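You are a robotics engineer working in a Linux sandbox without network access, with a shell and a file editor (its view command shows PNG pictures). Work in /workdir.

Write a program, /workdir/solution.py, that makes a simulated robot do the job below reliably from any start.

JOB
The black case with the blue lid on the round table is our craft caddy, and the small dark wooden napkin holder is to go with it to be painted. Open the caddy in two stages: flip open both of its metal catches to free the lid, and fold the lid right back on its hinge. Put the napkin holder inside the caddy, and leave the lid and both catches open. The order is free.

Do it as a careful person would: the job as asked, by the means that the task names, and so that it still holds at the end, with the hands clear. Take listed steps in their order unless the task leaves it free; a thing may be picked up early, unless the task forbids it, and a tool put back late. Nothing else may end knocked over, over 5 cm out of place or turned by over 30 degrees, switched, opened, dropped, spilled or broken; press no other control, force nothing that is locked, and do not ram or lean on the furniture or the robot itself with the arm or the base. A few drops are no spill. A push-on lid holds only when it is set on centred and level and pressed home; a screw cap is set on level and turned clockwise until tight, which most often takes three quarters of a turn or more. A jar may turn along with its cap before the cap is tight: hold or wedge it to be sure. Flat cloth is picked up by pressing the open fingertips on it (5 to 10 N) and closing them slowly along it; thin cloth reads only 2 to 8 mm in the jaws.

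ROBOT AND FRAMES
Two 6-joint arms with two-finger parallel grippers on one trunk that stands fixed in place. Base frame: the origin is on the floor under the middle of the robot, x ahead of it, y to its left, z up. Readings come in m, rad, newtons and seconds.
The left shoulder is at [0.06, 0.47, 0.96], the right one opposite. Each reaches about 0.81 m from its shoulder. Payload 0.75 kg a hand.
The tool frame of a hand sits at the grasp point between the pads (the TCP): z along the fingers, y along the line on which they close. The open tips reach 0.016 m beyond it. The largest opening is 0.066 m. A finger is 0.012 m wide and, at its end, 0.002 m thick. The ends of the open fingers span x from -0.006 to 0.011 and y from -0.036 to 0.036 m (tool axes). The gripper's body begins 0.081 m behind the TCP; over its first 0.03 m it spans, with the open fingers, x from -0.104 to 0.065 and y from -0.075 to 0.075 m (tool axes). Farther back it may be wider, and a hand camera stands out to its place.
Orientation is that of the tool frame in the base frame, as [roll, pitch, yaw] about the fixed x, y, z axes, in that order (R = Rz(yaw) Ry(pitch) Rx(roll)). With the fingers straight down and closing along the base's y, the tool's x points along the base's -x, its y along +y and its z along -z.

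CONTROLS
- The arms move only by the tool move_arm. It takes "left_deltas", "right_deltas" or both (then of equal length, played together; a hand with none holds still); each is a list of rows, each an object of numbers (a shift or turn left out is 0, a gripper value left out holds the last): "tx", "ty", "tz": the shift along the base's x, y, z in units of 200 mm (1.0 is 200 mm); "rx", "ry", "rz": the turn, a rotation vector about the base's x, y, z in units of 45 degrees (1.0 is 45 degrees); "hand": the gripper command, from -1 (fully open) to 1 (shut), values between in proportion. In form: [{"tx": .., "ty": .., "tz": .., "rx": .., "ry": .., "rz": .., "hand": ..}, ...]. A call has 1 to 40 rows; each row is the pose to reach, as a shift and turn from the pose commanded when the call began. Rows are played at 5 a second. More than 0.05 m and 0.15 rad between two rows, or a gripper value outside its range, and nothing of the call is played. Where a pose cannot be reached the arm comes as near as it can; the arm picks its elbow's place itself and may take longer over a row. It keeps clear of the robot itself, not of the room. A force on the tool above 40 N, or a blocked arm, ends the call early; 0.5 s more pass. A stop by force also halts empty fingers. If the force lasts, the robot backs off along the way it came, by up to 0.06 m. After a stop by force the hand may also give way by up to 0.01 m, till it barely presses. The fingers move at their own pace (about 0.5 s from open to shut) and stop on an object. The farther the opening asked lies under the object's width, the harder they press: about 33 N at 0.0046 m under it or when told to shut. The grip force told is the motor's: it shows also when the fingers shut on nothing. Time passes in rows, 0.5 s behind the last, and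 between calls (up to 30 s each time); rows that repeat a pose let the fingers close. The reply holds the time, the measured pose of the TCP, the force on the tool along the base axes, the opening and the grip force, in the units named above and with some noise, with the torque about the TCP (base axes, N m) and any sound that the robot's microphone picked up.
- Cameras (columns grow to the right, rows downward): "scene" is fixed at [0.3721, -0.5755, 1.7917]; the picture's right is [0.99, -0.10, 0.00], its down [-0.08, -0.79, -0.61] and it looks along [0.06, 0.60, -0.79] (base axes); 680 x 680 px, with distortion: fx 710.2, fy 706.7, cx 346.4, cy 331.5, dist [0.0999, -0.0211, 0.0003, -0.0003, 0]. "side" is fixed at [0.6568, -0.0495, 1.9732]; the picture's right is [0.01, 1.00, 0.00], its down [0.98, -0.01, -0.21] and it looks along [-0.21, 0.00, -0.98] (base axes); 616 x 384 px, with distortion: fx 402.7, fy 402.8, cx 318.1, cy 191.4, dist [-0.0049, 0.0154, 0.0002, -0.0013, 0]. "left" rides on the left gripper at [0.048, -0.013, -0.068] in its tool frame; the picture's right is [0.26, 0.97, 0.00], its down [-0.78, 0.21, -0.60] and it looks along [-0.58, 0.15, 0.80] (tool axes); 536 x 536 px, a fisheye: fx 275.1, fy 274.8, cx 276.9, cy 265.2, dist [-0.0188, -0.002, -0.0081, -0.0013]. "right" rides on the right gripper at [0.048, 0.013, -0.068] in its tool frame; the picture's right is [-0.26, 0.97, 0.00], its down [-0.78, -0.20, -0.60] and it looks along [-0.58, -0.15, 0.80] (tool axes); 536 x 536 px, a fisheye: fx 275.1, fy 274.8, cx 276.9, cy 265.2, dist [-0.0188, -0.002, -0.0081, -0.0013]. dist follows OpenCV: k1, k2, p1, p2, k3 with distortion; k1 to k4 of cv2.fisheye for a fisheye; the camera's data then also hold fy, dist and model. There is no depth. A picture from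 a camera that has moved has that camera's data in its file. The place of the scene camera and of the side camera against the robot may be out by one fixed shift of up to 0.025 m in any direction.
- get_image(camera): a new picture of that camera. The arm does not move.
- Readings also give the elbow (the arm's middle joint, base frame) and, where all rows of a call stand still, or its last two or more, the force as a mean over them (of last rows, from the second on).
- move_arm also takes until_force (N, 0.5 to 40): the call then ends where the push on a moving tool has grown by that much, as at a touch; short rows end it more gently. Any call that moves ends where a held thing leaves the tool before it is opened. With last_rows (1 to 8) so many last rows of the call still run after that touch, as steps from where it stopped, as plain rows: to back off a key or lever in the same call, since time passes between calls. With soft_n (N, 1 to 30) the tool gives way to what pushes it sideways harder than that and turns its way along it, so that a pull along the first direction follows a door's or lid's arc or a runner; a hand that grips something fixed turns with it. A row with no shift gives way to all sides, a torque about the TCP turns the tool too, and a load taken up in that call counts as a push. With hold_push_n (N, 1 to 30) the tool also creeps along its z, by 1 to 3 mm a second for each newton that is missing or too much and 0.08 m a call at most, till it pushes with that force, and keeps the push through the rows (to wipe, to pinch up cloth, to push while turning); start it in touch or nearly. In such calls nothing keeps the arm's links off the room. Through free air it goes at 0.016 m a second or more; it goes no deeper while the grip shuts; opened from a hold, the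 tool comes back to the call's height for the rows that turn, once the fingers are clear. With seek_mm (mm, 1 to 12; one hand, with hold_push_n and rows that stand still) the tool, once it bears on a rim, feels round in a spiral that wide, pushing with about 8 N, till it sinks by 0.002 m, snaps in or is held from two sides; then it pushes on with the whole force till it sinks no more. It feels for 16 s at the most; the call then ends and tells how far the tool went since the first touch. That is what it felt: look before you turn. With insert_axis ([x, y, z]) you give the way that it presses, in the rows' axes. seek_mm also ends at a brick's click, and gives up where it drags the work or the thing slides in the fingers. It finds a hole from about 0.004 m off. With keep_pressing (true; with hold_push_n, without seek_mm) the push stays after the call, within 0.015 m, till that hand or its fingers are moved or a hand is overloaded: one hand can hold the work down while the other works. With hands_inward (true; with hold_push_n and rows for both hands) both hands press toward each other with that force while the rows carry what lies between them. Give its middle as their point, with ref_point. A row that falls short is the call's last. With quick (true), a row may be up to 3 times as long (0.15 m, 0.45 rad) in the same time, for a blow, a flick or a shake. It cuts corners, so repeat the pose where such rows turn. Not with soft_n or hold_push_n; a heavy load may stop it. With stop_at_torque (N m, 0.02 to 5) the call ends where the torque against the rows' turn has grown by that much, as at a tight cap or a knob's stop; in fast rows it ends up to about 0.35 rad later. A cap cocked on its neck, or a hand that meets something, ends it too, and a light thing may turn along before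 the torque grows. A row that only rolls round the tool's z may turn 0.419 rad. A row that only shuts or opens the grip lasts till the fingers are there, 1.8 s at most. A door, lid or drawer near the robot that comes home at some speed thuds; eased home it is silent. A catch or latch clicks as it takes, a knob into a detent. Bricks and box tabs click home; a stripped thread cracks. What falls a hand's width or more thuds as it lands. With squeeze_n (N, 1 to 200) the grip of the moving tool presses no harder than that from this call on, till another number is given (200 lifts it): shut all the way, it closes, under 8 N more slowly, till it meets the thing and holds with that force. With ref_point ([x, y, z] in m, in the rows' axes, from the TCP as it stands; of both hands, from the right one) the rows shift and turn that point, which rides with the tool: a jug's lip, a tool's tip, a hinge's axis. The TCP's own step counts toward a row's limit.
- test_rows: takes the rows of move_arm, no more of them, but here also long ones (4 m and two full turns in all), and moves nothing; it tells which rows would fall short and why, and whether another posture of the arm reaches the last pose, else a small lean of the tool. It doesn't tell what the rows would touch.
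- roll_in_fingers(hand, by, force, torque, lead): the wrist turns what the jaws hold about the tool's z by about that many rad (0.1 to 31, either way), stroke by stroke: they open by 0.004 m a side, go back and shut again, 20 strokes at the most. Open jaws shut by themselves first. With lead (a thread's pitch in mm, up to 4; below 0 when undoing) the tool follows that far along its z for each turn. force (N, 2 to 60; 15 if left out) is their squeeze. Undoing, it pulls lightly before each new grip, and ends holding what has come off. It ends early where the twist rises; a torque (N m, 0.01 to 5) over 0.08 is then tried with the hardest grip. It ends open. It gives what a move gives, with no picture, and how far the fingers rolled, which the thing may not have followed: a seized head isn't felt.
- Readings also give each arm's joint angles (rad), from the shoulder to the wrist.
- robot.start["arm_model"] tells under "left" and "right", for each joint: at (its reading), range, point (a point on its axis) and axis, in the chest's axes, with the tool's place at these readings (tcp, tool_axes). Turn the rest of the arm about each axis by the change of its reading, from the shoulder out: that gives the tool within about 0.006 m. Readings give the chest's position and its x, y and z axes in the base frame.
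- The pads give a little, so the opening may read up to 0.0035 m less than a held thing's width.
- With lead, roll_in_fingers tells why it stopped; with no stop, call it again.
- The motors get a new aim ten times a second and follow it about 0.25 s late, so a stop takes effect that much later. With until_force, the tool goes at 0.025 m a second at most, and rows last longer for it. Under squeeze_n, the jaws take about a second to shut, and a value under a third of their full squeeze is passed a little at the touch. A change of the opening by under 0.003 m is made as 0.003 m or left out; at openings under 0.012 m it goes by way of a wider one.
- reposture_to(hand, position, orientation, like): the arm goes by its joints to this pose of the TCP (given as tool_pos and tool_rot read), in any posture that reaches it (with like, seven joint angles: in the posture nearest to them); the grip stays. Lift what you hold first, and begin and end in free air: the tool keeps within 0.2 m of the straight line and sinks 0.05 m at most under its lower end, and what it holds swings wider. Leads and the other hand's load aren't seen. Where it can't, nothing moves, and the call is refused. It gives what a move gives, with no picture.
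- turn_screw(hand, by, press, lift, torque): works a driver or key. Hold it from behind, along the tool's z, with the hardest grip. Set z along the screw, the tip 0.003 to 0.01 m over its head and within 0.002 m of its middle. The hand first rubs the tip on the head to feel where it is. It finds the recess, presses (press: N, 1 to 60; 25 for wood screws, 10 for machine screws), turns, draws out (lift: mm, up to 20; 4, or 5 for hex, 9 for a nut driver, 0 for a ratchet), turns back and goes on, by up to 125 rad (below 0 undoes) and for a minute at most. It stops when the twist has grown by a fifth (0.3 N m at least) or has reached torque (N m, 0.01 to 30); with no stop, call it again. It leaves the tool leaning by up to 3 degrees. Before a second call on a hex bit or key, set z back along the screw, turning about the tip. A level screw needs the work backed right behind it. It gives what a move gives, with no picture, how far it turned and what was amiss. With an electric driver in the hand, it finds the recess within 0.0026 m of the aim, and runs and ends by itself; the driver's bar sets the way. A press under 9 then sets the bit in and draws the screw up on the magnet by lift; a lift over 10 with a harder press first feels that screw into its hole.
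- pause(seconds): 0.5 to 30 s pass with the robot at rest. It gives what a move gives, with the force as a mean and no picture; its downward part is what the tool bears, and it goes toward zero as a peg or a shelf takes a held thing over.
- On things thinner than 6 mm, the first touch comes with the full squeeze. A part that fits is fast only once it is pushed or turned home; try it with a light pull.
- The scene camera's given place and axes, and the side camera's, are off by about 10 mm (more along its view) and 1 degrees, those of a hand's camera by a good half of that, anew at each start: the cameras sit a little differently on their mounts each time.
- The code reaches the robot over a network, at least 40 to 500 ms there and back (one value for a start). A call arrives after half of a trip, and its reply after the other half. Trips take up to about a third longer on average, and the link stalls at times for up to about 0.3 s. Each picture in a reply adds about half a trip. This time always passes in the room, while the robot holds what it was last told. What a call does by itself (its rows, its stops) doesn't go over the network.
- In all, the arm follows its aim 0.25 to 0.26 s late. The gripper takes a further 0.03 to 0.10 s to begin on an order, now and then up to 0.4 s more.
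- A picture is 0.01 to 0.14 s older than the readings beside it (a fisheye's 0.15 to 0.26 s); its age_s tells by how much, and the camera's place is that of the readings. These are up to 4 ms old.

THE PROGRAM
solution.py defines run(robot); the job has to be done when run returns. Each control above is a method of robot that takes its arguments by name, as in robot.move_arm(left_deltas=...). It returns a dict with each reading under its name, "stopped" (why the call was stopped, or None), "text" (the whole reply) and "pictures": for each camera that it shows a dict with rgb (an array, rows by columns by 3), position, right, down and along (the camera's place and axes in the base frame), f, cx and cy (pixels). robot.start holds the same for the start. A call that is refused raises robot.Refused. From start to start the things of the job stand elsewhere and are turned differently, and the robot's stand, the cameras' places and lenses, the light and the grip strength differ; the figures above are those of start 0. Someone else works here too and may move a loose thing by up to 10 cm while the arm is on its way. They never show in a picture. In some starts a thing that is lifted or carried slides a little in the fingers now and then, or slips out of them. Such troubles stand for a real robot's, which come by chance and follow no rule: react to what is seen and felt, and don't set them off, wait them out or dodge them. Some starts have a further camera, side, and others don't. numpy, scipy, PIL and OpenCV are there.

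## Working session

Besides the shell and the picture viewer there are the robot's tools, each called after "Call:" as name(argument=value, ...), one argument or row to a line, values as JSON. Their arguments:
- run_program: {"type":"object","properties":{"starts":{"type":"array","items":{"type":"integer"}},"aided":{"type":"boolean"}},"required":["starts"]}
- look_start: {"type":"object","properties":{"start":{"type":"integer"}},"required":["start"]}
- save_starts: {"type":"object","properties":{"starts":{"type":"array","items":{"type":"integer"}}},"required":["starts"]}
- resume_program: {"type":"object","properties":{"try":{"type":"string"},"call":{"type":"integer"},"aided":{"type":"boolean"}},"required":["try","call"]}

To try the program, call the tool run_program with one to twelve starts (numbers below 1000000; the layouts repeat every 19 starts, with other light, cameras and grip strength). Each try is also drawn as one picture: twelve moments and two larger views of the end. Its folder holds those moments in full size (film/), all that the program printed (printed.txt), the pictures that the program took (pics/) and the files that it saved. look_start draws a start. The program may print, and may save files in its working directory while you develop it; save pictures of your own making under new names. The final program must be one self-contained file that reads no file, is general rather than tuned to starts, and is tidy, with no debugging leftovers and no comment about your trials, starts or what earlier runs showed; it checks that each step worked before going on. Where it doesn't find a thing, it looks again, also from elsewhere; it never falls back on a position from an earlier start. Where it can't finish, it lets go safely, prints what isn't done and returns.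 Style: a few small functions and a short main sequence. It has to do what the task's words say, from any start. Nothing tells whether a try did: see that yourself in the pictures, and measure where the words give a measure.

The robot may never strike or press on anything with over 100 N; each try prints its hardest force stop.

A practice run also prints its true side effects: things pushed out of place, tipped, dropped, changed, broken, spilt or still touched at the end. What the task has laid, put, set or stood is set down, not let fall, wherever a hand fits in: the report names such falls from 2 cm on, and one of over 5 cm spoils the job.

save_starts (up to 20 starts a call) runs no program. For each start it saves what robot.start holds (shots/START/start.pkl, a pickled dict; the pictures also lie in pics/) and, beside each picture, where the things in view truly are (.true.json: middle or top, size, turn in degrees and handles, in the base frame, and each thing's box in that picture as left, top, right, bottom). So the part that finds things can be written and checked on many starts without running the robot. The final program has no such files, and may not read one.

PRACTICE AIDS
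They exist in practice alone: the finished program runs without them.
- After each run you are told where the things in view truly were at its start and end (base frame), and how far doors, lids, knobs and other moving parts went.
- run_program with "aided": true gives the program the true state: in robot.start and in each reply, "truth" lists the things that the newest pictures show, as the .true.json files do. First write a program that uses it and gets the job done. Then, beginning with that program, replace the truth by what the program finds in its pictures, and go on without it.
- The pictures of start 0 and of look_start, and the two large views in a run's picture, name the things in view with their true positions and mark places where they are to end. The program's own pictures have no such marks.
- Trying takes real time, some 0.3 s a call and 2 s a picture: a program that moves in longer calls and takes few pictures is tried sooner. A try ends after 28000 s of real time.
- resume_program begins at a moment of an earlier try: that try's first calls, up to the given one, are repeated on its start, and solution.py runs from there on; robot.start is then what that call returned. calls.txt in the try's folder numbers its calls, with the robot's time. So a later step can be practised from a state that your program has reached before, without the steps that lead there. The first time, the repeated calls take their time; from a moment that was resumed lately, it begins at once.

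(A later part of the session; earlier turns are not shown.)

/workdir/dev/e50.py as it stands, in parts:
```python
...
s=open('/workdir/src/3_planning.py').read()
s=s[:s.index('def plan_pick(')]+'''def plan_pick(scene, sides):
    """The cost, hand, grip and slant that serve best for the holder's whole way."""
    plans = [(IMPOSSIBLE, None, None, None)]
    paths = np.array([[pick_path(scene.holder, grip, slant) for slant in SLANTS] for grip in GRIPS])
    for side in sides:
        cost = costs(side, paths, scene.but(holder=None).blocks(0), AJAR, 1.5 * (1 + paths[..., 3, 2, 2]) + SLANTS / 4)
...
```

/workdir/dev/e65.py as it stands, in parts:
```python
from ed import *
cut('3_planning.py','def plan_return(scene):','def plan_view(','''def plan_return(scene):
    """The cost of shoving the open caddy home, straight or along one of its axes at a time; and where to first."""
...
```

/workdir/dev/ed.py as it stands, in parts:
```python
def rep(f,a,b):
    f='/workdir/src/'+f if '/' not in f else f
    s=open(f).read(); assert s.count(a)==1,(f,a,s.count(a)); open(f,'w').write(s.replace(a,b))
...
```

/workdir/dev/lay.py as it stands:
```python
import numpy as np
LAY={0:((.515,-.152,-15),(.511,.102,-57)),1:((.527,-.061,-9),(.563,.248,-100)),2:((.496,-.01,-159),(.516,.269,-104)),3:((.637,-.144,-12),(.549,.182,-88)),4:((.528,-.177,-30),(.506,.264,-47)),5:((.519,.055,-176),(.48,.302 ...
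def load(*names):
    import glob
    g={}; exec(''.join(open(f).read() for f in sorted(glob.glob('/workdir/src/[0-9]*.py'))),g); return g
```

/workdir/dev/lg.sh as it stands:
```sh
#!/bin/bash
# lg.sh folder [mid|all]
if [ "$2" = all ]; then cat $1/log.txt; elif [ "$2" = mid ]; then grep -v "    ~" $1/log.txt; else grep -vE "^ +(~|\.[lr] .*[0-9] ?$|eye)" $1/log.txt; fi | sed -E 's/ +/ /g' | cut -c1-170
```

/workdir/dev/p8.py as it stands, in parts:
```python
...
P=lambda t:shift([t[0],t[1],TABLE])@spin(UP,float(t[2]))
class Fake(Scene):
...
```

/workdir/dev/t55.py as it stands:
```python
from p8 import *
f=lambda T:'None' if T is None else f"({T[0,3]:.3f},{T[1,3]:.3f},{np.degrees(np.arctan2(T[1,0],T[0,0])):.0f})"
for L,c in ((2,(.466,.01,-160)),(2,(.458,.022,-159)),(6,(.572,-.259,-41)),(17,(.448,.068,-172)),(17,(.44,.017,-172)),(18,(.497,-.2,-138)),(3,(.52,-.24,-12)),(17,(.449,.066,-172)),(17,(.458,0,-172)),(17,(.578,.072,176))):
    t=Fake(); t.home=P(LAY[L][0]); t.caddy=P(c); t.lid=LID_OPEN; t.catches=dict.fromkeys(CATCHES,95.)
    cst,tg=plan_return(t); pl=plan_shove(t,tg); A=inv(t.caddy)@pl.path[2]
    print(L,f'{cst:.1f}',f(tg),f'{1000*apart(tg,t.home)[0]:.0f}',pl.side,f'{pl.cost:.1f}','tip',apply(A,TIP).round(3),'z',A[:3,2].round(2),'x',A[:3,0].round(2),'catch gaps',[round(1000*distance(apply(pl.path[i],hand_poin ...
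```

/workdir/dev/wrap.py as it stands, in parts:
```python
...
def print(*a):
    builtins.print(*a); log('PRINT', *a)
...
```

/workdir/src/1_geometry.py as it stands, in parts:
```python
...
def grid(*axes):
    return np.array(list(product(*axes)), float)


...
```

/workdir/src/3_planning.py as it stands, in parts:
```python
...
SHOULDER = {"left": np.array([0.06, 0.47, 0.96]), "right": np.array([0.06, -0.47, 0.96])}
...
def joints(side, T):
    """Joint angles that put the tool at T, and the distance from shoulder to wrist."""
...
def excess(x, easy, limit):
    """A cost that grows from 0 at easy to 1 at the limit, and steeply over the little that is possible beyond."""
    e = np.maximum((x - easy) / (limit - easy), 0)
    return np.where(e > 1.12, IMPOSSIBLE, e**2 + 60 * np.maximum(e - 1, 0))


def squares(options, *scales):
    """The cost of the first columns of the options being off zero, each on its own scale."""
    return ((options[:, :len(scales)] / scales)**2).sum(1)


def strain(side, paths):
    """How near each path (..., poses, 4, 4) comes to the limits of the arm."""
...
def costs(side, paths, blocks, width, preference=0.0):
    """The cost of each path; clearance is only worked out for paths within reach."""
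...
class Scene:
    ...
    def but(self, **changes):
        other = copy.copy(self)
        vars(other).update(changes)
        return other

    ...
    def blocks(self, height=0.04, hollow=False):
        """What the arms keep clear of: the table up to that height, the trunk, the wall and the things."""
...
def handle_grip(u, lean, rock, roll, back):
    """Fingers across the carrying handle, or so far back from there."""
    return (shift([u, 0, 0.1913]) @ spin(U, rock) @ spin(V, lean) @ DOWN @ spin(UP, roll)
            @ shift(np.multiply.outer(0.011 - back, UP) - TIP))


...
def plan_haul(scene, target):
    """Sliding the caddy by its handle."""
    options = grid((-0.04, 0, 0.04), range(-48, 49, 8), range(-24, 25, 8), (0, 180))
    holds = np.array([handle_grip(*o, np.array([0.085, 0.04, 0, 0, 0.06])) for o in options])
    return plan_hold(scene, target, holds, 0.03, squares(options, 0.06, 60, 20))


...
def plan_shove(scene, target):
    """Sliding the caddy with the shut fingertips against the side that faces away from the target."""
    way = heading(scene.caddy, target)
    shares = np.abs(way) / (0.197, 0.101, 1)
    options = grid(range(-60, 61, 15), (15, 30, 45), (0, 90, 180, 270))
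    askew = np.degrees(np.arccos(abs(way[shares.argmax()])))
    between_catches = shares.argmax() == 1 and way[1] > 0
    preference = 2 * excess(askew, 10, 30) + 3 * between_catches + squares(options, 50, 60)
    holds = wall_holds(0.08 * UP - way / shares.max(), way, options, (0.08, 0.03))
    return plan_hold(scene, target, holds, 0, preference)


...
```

Call:
run_program(
  starts=[317,329,359,378,323,324,326,327,328,330,331,332],
)

```text
start 317: the program ran to its end; ended at 395 s after 146 calls; force stops 0; side effects: none; picture: runs/050_start317/film.png
truly, at the start (base frame, m): left catch of the tool box middle [0.384, 0.051, 0.987], turned to -0.0 degrees (shut 0.0, open 95.0); right catch of the tool box middle [0.508, -0.136, 0.987], turned to -0.0 degrees (shut 0.0, open 95.0); tool box lid middle [0.538, 0.018, 0.997], turned to -0.0 degrees (shut 0.0, open 105.0); napkin holder middle [0.569, 0.329, 0.867], turned 118.0 degrees; tool box middle [0.539, 0.019, 0.891], turned -56.0 degrees; blue reel of thread middle [0.5, -0.325, 0.85], turned 90.0 degrees
truly, at the end (base frame, m): left catch of the tool box middle [0.325, 0.063, 0.93], turned to 95.0 degrees (shut 0.0, open 95.0); right catch of the tool box middle [0.41, -0.145, 0.93], turned to 95.0 degrees (shut 0.0, open 95.0); tool box lid middle [0.681, 0.088, 1.047], turned to 105.0 degrees (shut 0.0, open 105.0); napkin holder middle [0.522, 0.07, 0.871], turned 112.0 degrees; tool box middle [0.519, 0.021, 0.891], turned -68.0 degrees
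truly, parts that move: left catch of the tool box turns from 0 (shut) to 95 (open) degrees: -0 at the start, -0 to 95 on the way, 95 at the end; right catch of the tool box turns from 0 (shut) to 95 (open) degrees: -0 at the start, -0 to 95 on the way, 95 at the end; tool box lid turns from 0 (shut) to 105 (open) degrees: -0 at the start, -0 to 105 on the way, 105 at the end; table window left curtain slides from 0 (shut) to 200 (open) mm: 0 at the start, 0 to 0 on the way, 0 at the end

start 329: the program ran to its end; ended at 314 s after 141 calls; force stops 0; side effects: none; picture: runs/050_start329/film.png
truly, at the start (base frame, m): left catch of the tool box middle [0.491, -0.206, 0.987], turned to -0.0 degrees (shut 0.0, open 95.0); right catch of the tool box middle [0.66, -0.353, 0.987], turned to -0.0 degrees (shut 0.0, open 95.0); tool box lid middle [0.648, -0.196, 0.997], turned to -0.0 degrees (shut 0.0, open 105.0); napkin holder middle [0.544, 0.286, 0.867], turned 60.0 degrees; tool box middle [0.649, -0.195, 0.891], turned -41.0 degrees; blue reel of thread middle [0.55, -0.484, 0.85], turned 90.0 degrees
truly, at the end (base frame, m): left catch of the tool box middle [0.439, -0.261, 0.93], turned to 95.0 degrees (shut 0.0, open 95.0); right catch of the tool box middle [0.607, -0.41, 0.93], turned to 95.0 degrees (shut 0.0, open 95.0); tool box lid middle [0.748, -0.081, 1.047], turned to 105.0 degrees (shut 0.0, open 105.0); napkin holder middle [0.648, -0.197, 0.871], turned -11.0 degrees; tool box middle [0.632, -0.212, 0.891], turned -41.0 degrees
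truly, parts that move: left catch of the tool box turns from 0 (shut) to 95 (open) degrees: -0 at the start, -0 to 95 on the way, 95 at the end; right catch of the tool box turns from 0 (shut) to 95 (open) degrees: -0 at the start, -0 to 95 on the way, 95 at the end; tool box lid turns from 0 (shut) to 105 (open) degrees: -0 at the start, -0 to 105 on the way, 105 at the end

start 359: the program ran to its end; ended at 335 s after 144 calls; force stops 0; side effects: none; picture: runs/050_start359/film.png
truly, at the start (base frame, m): left catch of the tool box middle [0.684, 0.144, 0.987], turned to -0.0 degrees (shut 0.0, open 95.0); right catch of the tool box middle [0.462, 0.111, 0.987], turned to -0.0 degrees (shut 0.0, open 95.0); tool box lid middle [0.589, 0.018, 0.997], turned to -0.0 degrees (shut 0.0, open 105.0); napkin holder middle [0.491, 0.253, 0.867], turned 178.0 degrees; tool box middle [0.589, 0.017, 0.891], turned -172.0 degrees; blue reel of thread middle [0.5, -0.429, 0.85], turned 90.0 degrees; table window left curtain middle [0.603, 0.716, 1.288], slid to 0.0 (shut 0.0, open 0.2)
truly, at the end (base frame, m): left catch of the tool box middle [0.676, 0.184, 0.93], turned to 95.0 degrees (shut 0.0, open 95.0); right catch of the tool box middle [0.455, 0.152, 0.93], turned to 95.0 degrees (shut 0.0, open 95.0); tool box lid middle [0.614, -0.168, 1.047], turned to 105.0 degrees (shut 0.0, open 105.0); napkin holder middle [0.535, -0.021, 0.871], turned -172.0 degrees; tool box middle [0.589, 0.005, 0.891], turned -172.0 degrees; table window left curtain middle [0.603, 0.716, 1.288], slid to 0.0 (shut 0.0, open 0.2)
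truly, parts that move: left catch of the tool box turns from 0 (shut) to 95 (open) degrees: -0 at the start, -0 to 95 on the way, 95 at the end; right catch of the tool box turns from 0 (shut) to 95 (open) degrees: -0 at the start, -0 to 95 on the way, 95 at the end; tool box lid turns from 0 (shut) to 105 (open) degrees: -0 at the start, -0 to 105 on the way, 105 at the end; table window left curtain slides from 0 (shut) to 200 (open) mm: 0 at the start, 0 to 0 on the way, 0 at the end
Setback: the caddy didn't come along.

start 378: the program ran to its end; ended at 377 s after 181 calls; force stops 2, the hardest at 40 N; side effects: none; picture: runs/050_start378/film.png
truly, at the start (base frame, m): left catch of the tool box middle [0.684, 0.144, 0.987], turned to -0.0 degrees (shut 0.0, open 95.0); right catch of the tool box middle [0.462, 0.111, 0.987], turned to -0.0 degrees (shut 0.0, open 95.0); tool box lid middle [0.589, 0.018, 0.997], turned to -0.0 degrees (shut 0.0, open 105.0); napkin holder middle [0.491, 0.253, 0.867], turned 178.0 degrees; tool box middle [0.589, 0.017, 0.891], turned -172.0 degrees; blue reel of thread middle [0.5, -0.429, 0.85], turned 90.0 degrees; table window left curtain middle [0.603, 0.716, 1.288], slid to 0.0 (shut 0.0, open 0.2)
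truly, at the end (base frame, m): left catch of the tool box middle [0.673, 0.182, 0.93], turned to 95.0 degrees (shut 0.0, open 95.0); right catch of the tool box middle [0.452, 0.144, 0.93], turned to 95.0 degrees (shut 0.0, open 95.0); tool box lid middle [0.62, -0.171, 1.047], turned to 105.0 degrees (shut 0.0, open 105.0); napkin holder middle [0.509, -0.008, 0.871], turned -172.0 degrees; tool box middle [0.59, 0.001, 0.891], turned -170.0 degrees; table window left curtain middle [0.603, 0.716, 1.288], slid to 0.0 (shut 0.0, open 0.2)
truly, parts that move: left catch of the tool box turns from 0 (shut) to 95 (open) degrees: -0 at the start, -0 to 95 on the way, 95 at the end; right catch of the tool box turns from 0 (shut) to 95 (open) degrees: -0 at the start, -0 to 95 on the way, 95 at the end; tool box lid turns from 0 (shut) to 105 (open) degrees: -0 at the start, -0 to 105 on the way, 105 at the end; table window left curtain slides from 0 (shut) to 200 (open) mm: 0 at the start, 0 to 0 on the way, 0 at the end
Setback: the right arm is blocked.
Setback: the caddy didn't come along.

start 323: the program ran to its end; ended at 280 s after 111 calls; force stops 0; side effects: none; picture: runs/050_start323/film.png
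truly, at the start (base frame, m): left catch of the tool box middle [0.378, -0.231, 0.987], turned to -0.0 degrees (shut 0.0, open 95.0); right catch of the tool box middle [0.594, -0.289, 0.987], turned to -0.0 degrees (shut 0.0, open 95.0); tool box lid middle [0.515, -0.153, 0.997], turned to -0.0 degrees (shut 0.0, open 105.0); napkin holder middle [0.511, 0.102, 0.867], turned -57.0 degrees; tool box middle [0.515, -0.152, 0.891], turned -15.0 degrees; blue reel of thread middle [0.5, -0.522, 0.85], turned 90.0 degrees
truly, at the end (base frame, m): left catch of the tool box middle [0.372, -0.27, 0.93], turned to 95.0 degrees (shut 0.0, open 95.0); right catch of the tool box middle [0.588, -0.332, 0.93], turned to 95.0 degrees (shut 0.0, open 95.0); tool box lid middle [0.574, 0.025, 1.047], turned to 105.0 degrees (shut 0.0, open 105.0); napkin holder middle [0.626, -0.147, 0.871], turned 165.0 degrees; tool box middle [0.525, -0.143, 0.891], turned -16.0 degrees
truly, parts that move: left catch of the tool box turns from 0 (shut) to 95 (open) degrees: -0 at the start, -0 to 95 on the way, 95 at the end; right catch of the tool box turns from 0 (shut) to 95 (open) degrees: -0 at the start, -0 to 95 on the way, 95 at the end; tool box lid turns from 0 (shut) to 105 (open) degrees: -0 at the start, -0 to 105 on the way, 105 at the end

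start 324: the program ran to its end; ended at 308 s after 129 calls; force stops 0; side effects: none; picture: runs/050_start324/film.png
truly, at the start (base frame, m): left catch of the tool box middle [0.399, -0.153, 0.987], turned to -0.0 degrees (shut 0.0, open 95.0); right catch of the tool box middle [0.62, -0.189, 0.987], turned to -0.0 degrees (shut 0.0, open 95.0); tool box lid middle [0.527, -0.062, 0.997], turned to -0.0 degrees (shut 0.0, open 105.0); napkin holder middle [0.563, 0.248, 0.867], turned -100.0 degrees; tool box middle [0.527, -0.061, 0.891], turned -9.0 degrees
truly, at the end (base frame, m): left catch of the tool box middle [0.364, -0.202, 0.93], turned to 95.0 degrees (shut 0.0, open 95.0); right catch of the tool box middle [0.585, -0.239, 0.93], turned to 95.0 degrees (shut 0.0, open 95.0); tool box lid middle [0.531, 0.114, 1.047], turned to 105.0 degrees (shut 0.0, open 105.0); napkin holder middle [0.486, -0.056, 0.871], turned -25.0 degrees; tool box middle [0.502, -0.058, 0.891], turned -10.0 degrees
truly, parts that move: left catch of the tool box turns from 0 (shut) to 95 (open) degrees: -0 at the start, -0 to 95 on the way, 95 at the end; right catch of the tool box turns from 0 (shut) to 95 (open) degrees: -0 at the start, -0 to 95 on the way, 95 at the end; tool box lid turns from 0 (shut) to 105 (open) degrees: -0 at the start, -0 to 105 on the way, 105 at the end

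start 326: the program ran to its end; ended at 347 s after 142 calls; force stops 0; side effects: none; picture: runs/050_start326/film.png
truly, at the start (base frame, m): left catch of the tool box middle [0.504, -0.229, 0.987], turned to -0.0 degrees (shut 0.0, open 95.0); right catch of the tool box middle [0.723, -0.277, 0.987], turned to -0.0 degrees (shut 0.0, open 95.0); tool box lid middle [0.637, -0.145, 0.997], turned to -0.0 degrees (shut 0.0, open 105.0); napkin holder middle [0.549, 0.182, 0.867], turned -88.0 degrees; tool box middle [0.637, -0.144, 0.891], turned -12.0 degrees
truly, at the end (base frame, m): left catch of the tool box middle [0.472, -0.296, 0.93], turned to 95.0 degrees (shut 0.0, open 95.0); right catch of the tool box middle [0.691, -0.342, 0.93], turned to 95.0 degrees (shut 0.0, open 95.0); tool box lid middle [0.65, 0.013, 1.047], turned to 105.0 degrees (shut 0.0, open 105.0); napkin holder middle [0.621, -0.154, 0.871], turned -176.0 degrees; tool box middle [0.615, -0.158, 0.891], turned -12.0 degrees
truly, parts that move: left catch of the tool box turns from 0 (shut) to 95 (open) degrees: -0 at the start, -0 to 95 on the way, 95 at the end; right catch of the tool box turns from 0 (shut) to 95 (open) degrees: -0 at the start, -0 to 95 on the way, 95 at the end; tool box lid turns from 0 (shut) to 105 (open) degrees: -0 at the start, -0 to 105 on the way, 105 at the end

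start 327: the program ran to its end; ended at 290 s after 110 calls; force stops 0; side effects: none; picture: runs/050_start327/film.png
truly, at the start (base frame, m): left catch of the tool box middle [0.375, -0.217, 0.987], turned to -0.0 degrees (shut 0.0, open 95.0); right catch of the tool box middle [0.568, -0.33, 0.987], turned to -0.0 degrees (shut 0.0, open 95.0); tool box lid middle [0.527, -0.178, 0.997], turned to -0.0 degrees (shut 0.0, open 105.0); napkin holder middle [0.506, 0.264, 0.867], turned -47.0 degrees; tool box middle [0.528, -0.177, 0.891], turned -30.0 degrees; blue reel of thread middle [0.457, -0.4, 0.85], turned 90.0 degrees
truly, at the end (base frame, m): left catch of the tool box middle [0.361, -0.249, 0.93], turned to 95.0 degrees (shut 0.0, open 95.0); right catch of the tool box middle [0.553, -0.365, 0.93], turned to 95.0 degrees (shut 0.0, open 95.0); tool box lid middle [0.632, -0.017, 1.047], turned to 105.0 degrees (shut 0.0, open 105.0); napkin holder middle [0.546, -0.168, 0.871], turned 164.0 degrees; tool box middle [0.542, -0.166, 0.891], turned -31.0 degrees
truly, parts that move: left catch of the tool box turns from 0 (shut) to 95 (open) degrees: -0 at the start, -0 to 95 on the way, 95 at the end; right catch of the tool box turns from 0 (shut) to 95 (open) degrees: -0 at the start, -0 to 95 on the way, 95 at the end; tool box lid turns from 0 (shut) to 105 (open) degrees: -0 at the start, -0 to 105 on the way, 105 at the end

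start 328: the program ran to its end; ended at 301 s after 133 calls; force stops 0; side effects: none; picture: runs/050_start328/film.png
truly, at the start (base frame, m): left catch of the tool box middle [0.622, 0.175, 0.987], turned to -0.0 degrees (shut 0.0, open 95.0); right catch of the tool box middle [0.399, 0.158, 0.987], turned to -0.0 degrees (shut 0.0, open 95.0); tool box lid middle [0.519, 0.056, 0.997], turned to -0.0 degrees (shut 0.0, open 105.0); napkin holder middle [0.48, 0.302, 0.867], turned 37.0 degrees; tool box middle [0.519, 0.055, 0.891], turned -176.0 degrees; blue reel of thread middle [0.464, -0.4, 0.85], turned 90.0 degrees
truly, at the end (base frame, m): left catch of the tool box middle [0.637, 0.191, 0.93], turned to 95.0 degrees (shut 0.0, open 95.0); right catch of the tool box middle [0.414, 0.212, 0.93], turned to 95.0 degrees (shut 0.0, open 95.0); tool box lid middle [0.494, -0.136, 1.047], turned to 105.0 degrees (shut 0.0, open 105.0); napkin holder middle [0.439, 0.084, 0.871], turned 175.0 degrees; tool box middle [0.51, 0.038, 0.891], turned 175.0 degrees
truly, parts that move: left catch of the tool box turns from 0 (shut) to 95 (open) degrees: -0 at the start, -0 to 95 on the way, 95 at the end; right catch of the tool box turns from 0 (shut) to 95 (open) degrees: -0 at the start, -0 to 95 on the way, 95 at the end; tool box lid turns from 0 (shut) to 105 (open) degrees: -0 at the start, -0 to 105 on the way, 105 at the end

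start 330: the program ran to its end; ended at 315 s after 143 calls; force stops 0; side effects: none; picture: runs/050_start330/film.png
truly, at the start (base frame, m): left catch of the tool box middle [0.711, -0.17, 0.987], turned to -0.0 degrees (shut 0.0, open 95.0); right catch of the tool box middle [0.49, -0.208, 0.987], turned to -0.0 degrees (shut 0.0, open 95.0); tool box lid middle [0.619, -0.298, 0.997], turned to -0.0 degrees (shut 0.0, open 105.0); napkin holder middle [0.569, 0.132, 0.867], turned -155.0 degrees; tool box middle [0.619, -0.299, 0.891], turned -170.0 degrees; table window left curtain middle [0.603, 0.616, 1.288], slid to 0.0 (shut 0.0, open 0.2)
truly, at the end (base frame, m): left catch of the tool box middle [0.703, -0.12, 0.93], turned to 95.0 degrees (shut 0.0, open 95.0); right catch of the tool box middle [0.482, -0.156, 0.93], turned to 95.0 degrees (shut 0.0, open 95.0); tool box lid middle [0.648, -0.473, 1.047], turned to 105.0 degrees (shut 0.0, open 105.0); napkin holder middle [0.622, -0.3, 0.871], turned 24.0 degrees; tool box middle [0.619, -0.3, 0.891], turned -171.0 degrees; table window left curtain middle [0.603, 0.616, 1.288], slid to 0.0 (shut 0.0, open 0.2)
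truly, parts that move: left catch of the tool box turns from 0 (shut) to 95 (open) degrees: -0 at the start, -0 to 95 on the way, 95 at the end; right catch of the tool box turns from 0 (shut) to 95 (open) degrees: -0 at the start, -0 to 95 on the way, 95 at the end; tool box lid turns from 0 (shut) to 105 (open) degrees: -0 at the start, -0 to 105 on the way, 105 at the end; table window left curtain slides from 0 (shut) to 200 (open) mm: 0 at the start, 0 to 0 on the way, 0 at the end
Setback: the napkin holder has slid in the fingers.

start 331: the program ran to its end; ended at 327 s after 135 calls; force stops 0; side effects: none; picture: runs/050_start331/film.png
truly, at the start (base frame, m): left catch of the tool box middle [0.588, 0.008, 0.987], turned to -0.0 degrees (shut 0.0, open 95.0); right catch of the tool box middle [0.492, -0.195, 0.987], turned to -0.0 degrees (shut 0.0, open 95.0); tool box lid middle [0.64, -0.141, 0.997], turned to -0.0 degrees (shut 0.0, open 105.0); napkin holder middle [0.617, 0.196, 0.867], turned -10.0 degrees; tool box middle [0.641, -0.141, 0.891], turned -115.0 degrees; blue reel of thread middle [0.55, -0.471, 0.85], turned 90.0 degrees
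truly, at the end (base frame, m): left catch of the tool box middle [0.512, 0.024, 0.93], turned to 95.0 degrees (shut 0.0, open 95.0); right catch of the tool box middle [0.415, -0.178, 0.93], turned to 95.0 degrees (shut 0.0, open 95.0); tool box lid middle [0.769, -0.224, 1.047], turned to 105.0 degrees (shut 0.0, open 105.0); napkin holder middle [0.664, -0.088, 0.871], turned -116.0 degrees; tool box middle [0.612, -0.149, 0.891], turned -116.0 degrees
truly, parts that move: left catch of the tool box turns from 0 (shut) to 95 (open) degrees: -0 at the start, -0 to 95 on the way, 95 at the end; right catch of the tool box turns from 0 (shut) to 95 (open) degrees: -0 at the start, -0 to 95 on the way, 95 at the end; tool box lid turns from 0 (shut) to 105 (open) degrees: -0 at the start, -0 to 105 on the way, 105 at the end

start 332: the program ran to its end; ended at 307 s after 139 calls; force stops 0; side effects: none; picture: runs/050_start332/film.png
truly, at the start (base frame, m): left catch of the tool box middle [0.641, -0.207, 0.987], turned to 0.0 degrees (shut 0.0, open 95.0); right catch of the tool box middle [0.424, -0.151, 0.987], turned to 0.0 degrees (shut 0.0, open 95.0); tool box lid middle [0.505, -0.286, 0.997], turned to -0.0 degrees (shut 0.0, open 105.0); napkin holder middle [0.528, 0.26, 0.867], turned -69.0 degrees; tool box middle [0.505, -0.287, 0.891], turned 166.0 degrees; blue reel of thread middle [0.546, -0.5, 0.85], turned 90.0 degrees; table window left curtain middle [0.603, 0.716, 1.288], slid to 0.0 (shut 0.0, open 0.2)
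truly, at the end (base frame, m): left catch of the tool box middle [0.635, -0.138, 0.935], turned to 89.8 degrees (shut 0.0, open 95.0); right catch of the tool box middle [0.418, -0.084, 0.93], turned to 95.0 degrees (shut 0.0, open 95.0); tool box lid middle [0.445, -0.44, 1.047], turned to 105.0 degrees (shut 0.0, open 105.0); napkin holder middle [0.483, -0.291, 0.871], turned 166.0 degrees; tool box middle [0.487, -0.27, 0.891], turned 166.0 degrees
truly, parts that move: left catch of the tool box turns from 0 (shut) to 95 (open) degrees: 0 at the start, 0 to 89.8 on the way, 89.8 at the end; right catch of the tool box turns from 0 (shut) to 95 (open) degrees: 0 at the start, 0 to 95 on the way, 95 at the end; tool box lid turns from 0 (shut) to 105 (open) degrees: -0 at the start, -0 to 105 on the way, 105 at the end; table window left curtain slides from 0 (shut) to 200 (open) mm: 0 at the start, 0 to 0 on the way, 0 at the end
```

```bash
cd /workdir/dev && ./lg.sh /workdir/runs/050_start378 mid | awk '/== slide_caddy/,/== release_catch/' | head -40; echo ----; ./lg.sh /workdir/runs/050_start359 mid | grep -B14 "come along"; echo ---; ./lg.sh /workdir/runs/050_start332 mid | awk '/== fold_catch/,/catches/' | head -10
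```

```text
== slide_caddy #11
 plan the caddy right cost 4.5 z [-0.64 -0.21 -0.74] d0.592
 .l #12 n25 tip[ 232 -502 453] F[ 1 -1 -9] w66.0 d0.518 
 .r #13 n25 tip[ 86 15 244] F[ -8 -10 -1] w66.0 d0.570 
 register r #15 m0.84 new[ 1 -8 -3][-1.2 -0.2 -0.1] z[-0.3 -0. 0.2 -0.6 0.5 -0.5]
 .r #16 n3 tip[ 59 6 210] F[-19 -20 -8] w50.0 d0.583 
 .r #17 n2 tip[ 58 5 217] F[-15 -18 -10] w50.0 d0.584 
 .r #18 n2 tip[ 58 6 212] F[4 3 0] w50.0 d0.583 
 .r #19 n6 tip[ 35 -4 189] F[-21 -21 -1] w50.0 d0.594 
 pressed 4 above 5.7 tip[ 35 -4 189] F[-21 -21 -1];
 .r #20 n3 tip[ 33 -2 185] F[ 1 3 11] w22.1 d0.594 
 .r #21 n20 tip[ 41 -2 185] F[-24 -27 -13] w22.1 d0.591 stopped in row 4 (right hand): F at 40 N (the read
 .r #22 n20 tip[ 43 -5 185] F[-22 -26 -14] w22.1 d0.590 stopped in row 4 (right hand): F at 40 N (the read
 .r #23 n3 tip[ 42 -4 192] F[-4 -4 1] w50.2 d0.591 
PRINT Setback: the right arm is blocked.
 track m0.83 (0.578,0.013,-172) away 8 
== slide_caddy #24
 plan the caddy left cost 4.6 z [-0.53 0.34 -0.77] d0.586
 .r #25 n6 tip[ 70 68 280] F[17 21 10] w50.2 d0.569 
 .r #27 n22 tip[363 437 454] F[ 3 3 -10] w66.0 d0.520 
 .l #28 n30 tip[ 75 -25 246] F[-14 18 -8] w66.0 d0.567 
 register l #30 m0.84 new[-3 -2 -7][ 1.2 2.2 -1. ] z[ 0.3 0.1 -0. -1.8 0.4 3.2]
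 .l #31 n3 tip[ 53 -9 216] F[-11 13 -4] w50.0 d0.576 
 .l #32 n2 tip[ 55 -11 203] F[ 19 -24 6] w50.0 d0.573 
 .l #33 n2 tip[ 54 -8 217] F[ 14 -17 4] w50.0 d0.575 
 .l #34 n2 tip[ 55 -10 215] F[-17 21 -8] w50.0 d0.575 
 .l #35 n6 tip[ 36 6 193] F[-19 20 1] w50.0 d0.584 
 pressed 4 above 10.1 tip[ 36 6 193] F[-19 20 1];
 .l #36 n3 tip[ 33 6 187] F[-7 6 4] w21.6 d0.585 
 .l #37 n17 tip[137 -57 188] F[ 16 -15 2] w21.8 d0.490 
 .l #39 n6 tip[ 34 1 187] F[ 15 -13 1] w21.8 d0.487 
 .l #40 n3 tip[ 40 3 193] F[ 12 -14 6] w49.3 d0.486 
 .l #41 n4 tip[ 70 -17 235] F[ 10 -14 3] w49.6 d0.483 
 track m0.76 (0.463,0.058,-172) away 132 
== release_catch #42 -0.112
== slide_caddy #157
 plan the caddy left cost 1.9 z [-0.63 0.31 -0.71] d0.427
 .l #158 n25 tip[ 235 -118 183] F[ 1 -14 1] w65.8 d0.357 
 register l #160 m0.74 new[-2 0 0][ 0. -0.4 0.3] z[ 0.4 0.6 -0.8 -2.3 0.8 3.4]
 .l #161 n4 tip[ 209 -109 96] F[-1 -3 5] w0.0 d0.320 
----
 .l #116 n28 tip[-114 -162 104] F[ 3 -5 19] w0.0 d0.447 
 .l #117 n9 tip[ -81 -134 261] F[-13 11 -9] w0.0 d0.525 
 .l #118 n3 tip[ -81 -134 260] F[-8 6 -5] w66.1 d0.526 
 track m0.65 (0.453,0.056,-171) away 142 
 track m0.65 (0.453,0.056,-171) away 142 
== slide_caddy #120
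 plan the caddy left cost 2.0 z [-0.63 0.32 -0.71] d0.426
 .l #121 n25 tip[ 235 -120 182] F[ 0 -14 1] w66.1 d0.349 
 register l #123 m0.60 new[ 1 0 -1][ 0. -0.2 -0.1] z[ 0.6 0.5 -0.7 -2.4 0.5 3.6]
 .l #124 n4 tip[ 213 -109 98] F[-2 -3 6] w0.0 d0.317 
 .l #125 n5 tip[ 197 -101 80] F[-4 10 3] w0.0 d0.318 
 .l #126 n19 tip[ 69 -37 80] F[-11 14 2] w0.0 d0.397 
 .l #128 n5 tip[ 213 -110 182] F[ 1 -1 -8] w0.0 d0.424 
 track m0.79 (0.548,-0.004,-171) away 43 
PRINT Setback: the caddy didn't come along.
---
== fold_catch #36 -0.112
 plan a catch right cost 6.1 z [-0.67 0.1 -0.74] d0.587
 .r #38 n49 tip[ -72 -131 253] F[-12 -10 -6] w66.0 d0.582 
 register r #40 m0.76 new[ 4 -2 -1][-0.3 -0.4 -0.1] z[ 0.4 -0.1 0.4 -3. -2.4 3.5]
 .r #41 n4 tip[-112 -90 200] F[21 16 5] w0.0 d0.546 
 .r #42 n28 tip[-114 -163 112] F[ 8 11 21] w0.0 d0.568 
 .r #43 n9 tip[ -72 -132 251] F[ 1 0 -7] w0.0 d0.579 
 .r #44 n3 tip[ -71 -133 252] F[ 9 7 -2] w65.5 d0.580 
 track m0.69 (0.458,-0.304,163) away 55 
 register r #46 m0.74 new[1 0 0][-0.2 -0.2 -0.1] z[ 0.3 -0.1 0.4 -3. -2.5 3.5]
```

```bash
cd /workdir/dev && cat > e66.py <<'EOF'
from ed import *
rep('3_planning.py','preference = 2 * excess(askew, 10, 30) + 3 * between_catches','preference = excess(askew, 8, 20) + 3 * between_catches')
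rep('3_planning.py','options = grid((-0.04, 0, 0.04), range(-48, 49, 8), range(-24, 25, 8), (0, 180))','options = grid(np.linspace(-0.058, 0.058, 5), range(-48, 49, 8), range(-24, 25, 8), (0, 180))')
EOF
./py e66.py; sed -i 's/(17,(.578,.072,176))/(17,(.578,.072,176)),(17,(.46,.066,-171)),(17,(.555,0.005,-171))/' t55.py; ./py t55.py | cut -c1-75; ./py p8.py 17 9
```

```text
2 4.8 (0.486,0.017,-160) 29 right 0.6 tip [ 0.197 -0.     0.08 ] z [-0.71  
2 4.9 (0.480,0.031,-159) 43 right 0.6 tip [ 0.197 -0.     0.08 ] z [-0.71  
6 3.4 (0.649,-0.195,-41) 0 right 3.4 tip [-0.016 -0.101  0.08 ] z [-0.09  0
17 4.6 (0.579,0.086,-172) 70 left 0.6 tip [ 0.197 -0.     0.08 ] z [-0.71  
17 0.6 (0.589,0.017,-172) 0 left 0.6 tip [ 0.197 -0.028  0.08 ] z [-0.7   0
18 0.6 (0.610,-0.101,-138) 2 right 0.6 tip [ 0.197 -0.003  0.08 ] z [-0.84 
3 4.4 (0.545,-0.124,-12) 94 right 3.2 tip [-0.    -0.101  0.08 ] z [ 0.    
17 4.6 (0.580,0.084,-172) 68 left 0.6 tip [ 0.197 -0.     0.08 ] z [-0.71  
17 0.6 (0.589,0.017,-172) 0 right 0.6 tip [ 0.197 -0.002  0.08 ] z [-0.71  
17 4.9 (0.574,0.018,176) 15 left 3.7 tip [-0.    -0.101  0.08 ] z [ 0.    0
17 4.6 (0.578,0.085,-171) 69 left 0.6 tip [ 0.197 -0.     0.08 ] z [-0.71  
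17 0.3 (0.589,0.017,-171) 0 right 0.3 tip [0.197 0.036 0.08 ] z [-0.85 -0.1
 4.6  17 (0.59 0.02 -172) H4.4r150 2.1l/0.6l 0.2l/0.2l away150 late3.4 earlyinf fing3.2l d0.534 pick0.5/0 back4.6
 2.4   9 (0.51 -0.29 166) H0.2r100 1.0r/2.2r 0.0r/0.4r H0.1r100 away0 late2.5 earlyinf hand0.2r d0.513 pick9.4/0 back0.0
```

```bash
cd /workdir/dev && cat > t60.py <<'EOF'
from p8 import *
t=Fake(); t.home=t.caddy=P(LAY[17][0]); t.holder=P(LAY[17][1]); target=P((.448,.068,-172))
options = grid((0.029,0.04,0.05,0.058), range(-56, 57, 4), range(-32, 33, 8), (0, 180))
holds = np.array([handle_grip(*o, np.array([0.085, 0.04, 0, 0, 0.06])) for o in options])
stands = np.array([t.caddy] * 3 + [target] * 2); blocks=t.but(caddy=stands).blocks(0.02); paths=stands@holds
for side in SHOULDER:
    pr=squares(options, 0.06, 60, 20); c=costs(side,paths,blocks,0.03,pr); s=strain(side,paths)
    for i in np.argsort(c)[:6]: print(side,options[i],f'{c[i]:.1f} strain {s[i]:.1f} pref {pr[i]:.1f} d{joints(side,paths[i])[1].max():.3f}')
EOF
./py t60.py
```

```text
left [5.8e-02 3.6e+01 2.4e+01 1.8e+02] 4.5 strain 1.7 pref 2.7 d0.578
left [5.0e-02 3.6e+01 2.4e+01 1.8e+02] 4.5 strain 2.0 pref 2.5 d0.582
left [ 0.058 32.    24.     0.   ] 4.7 strain 1.9 pref 2.7 d0.580
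left [4.0e-02 3.6e+01 2.4e+01 1.8e+02] 4.7 strain 2.5 pref 2.2 d0.587
left [ 0.05 32.   24.    0.  ] 4.7 strain 2.2 pref 2.4 d0.584
left [5.8e-02 4.0e+01 2.4e+01 1.8e+02] 4.9 strain 1.4 pref 2.8 d0.572
right [ 5.8e-02  4.0e+01 -1.6e+01  1.8e+02] 4.4 strain 2.4 pref 2.0 d0.586
right [ 5.8e-02  3.6e+01 -2.4e+01  1.8e+02] 4.6 strain 1.9 pref 2.7 d0.580
right [ 5.0e-02  4.0e+01 -1.6e+01  1.8e+02] 4.7 strain 2.9 pref 1.8 d0.592
right [ 5.8e-02  4.4e+01 -8.0e+00  1.8e+02] 4.7 strain 2.9 pref 1.6 d0.592
right [ 5.8e-02  4.0e+01 -2.4e+01  1.8e+02] 4.7 strain 1.2 pref 2.8 d0.571
right [ 5.0e-02  3.6e+01 -2.4e+01  1.8e+02] 4.8 strain 2.3 pref 2.5 d0.585
```

```bash
cd /workdir/dev && cat > e67.py <<'EOF'
from ed import *
rep('3_planning.py','squares(options, 0.06, 60, 20))','squares(options, 0.08, 60, 28))')
EOF
./py e67.py; cd ..; dev/mk.sh && echo built
```

```text
built
```

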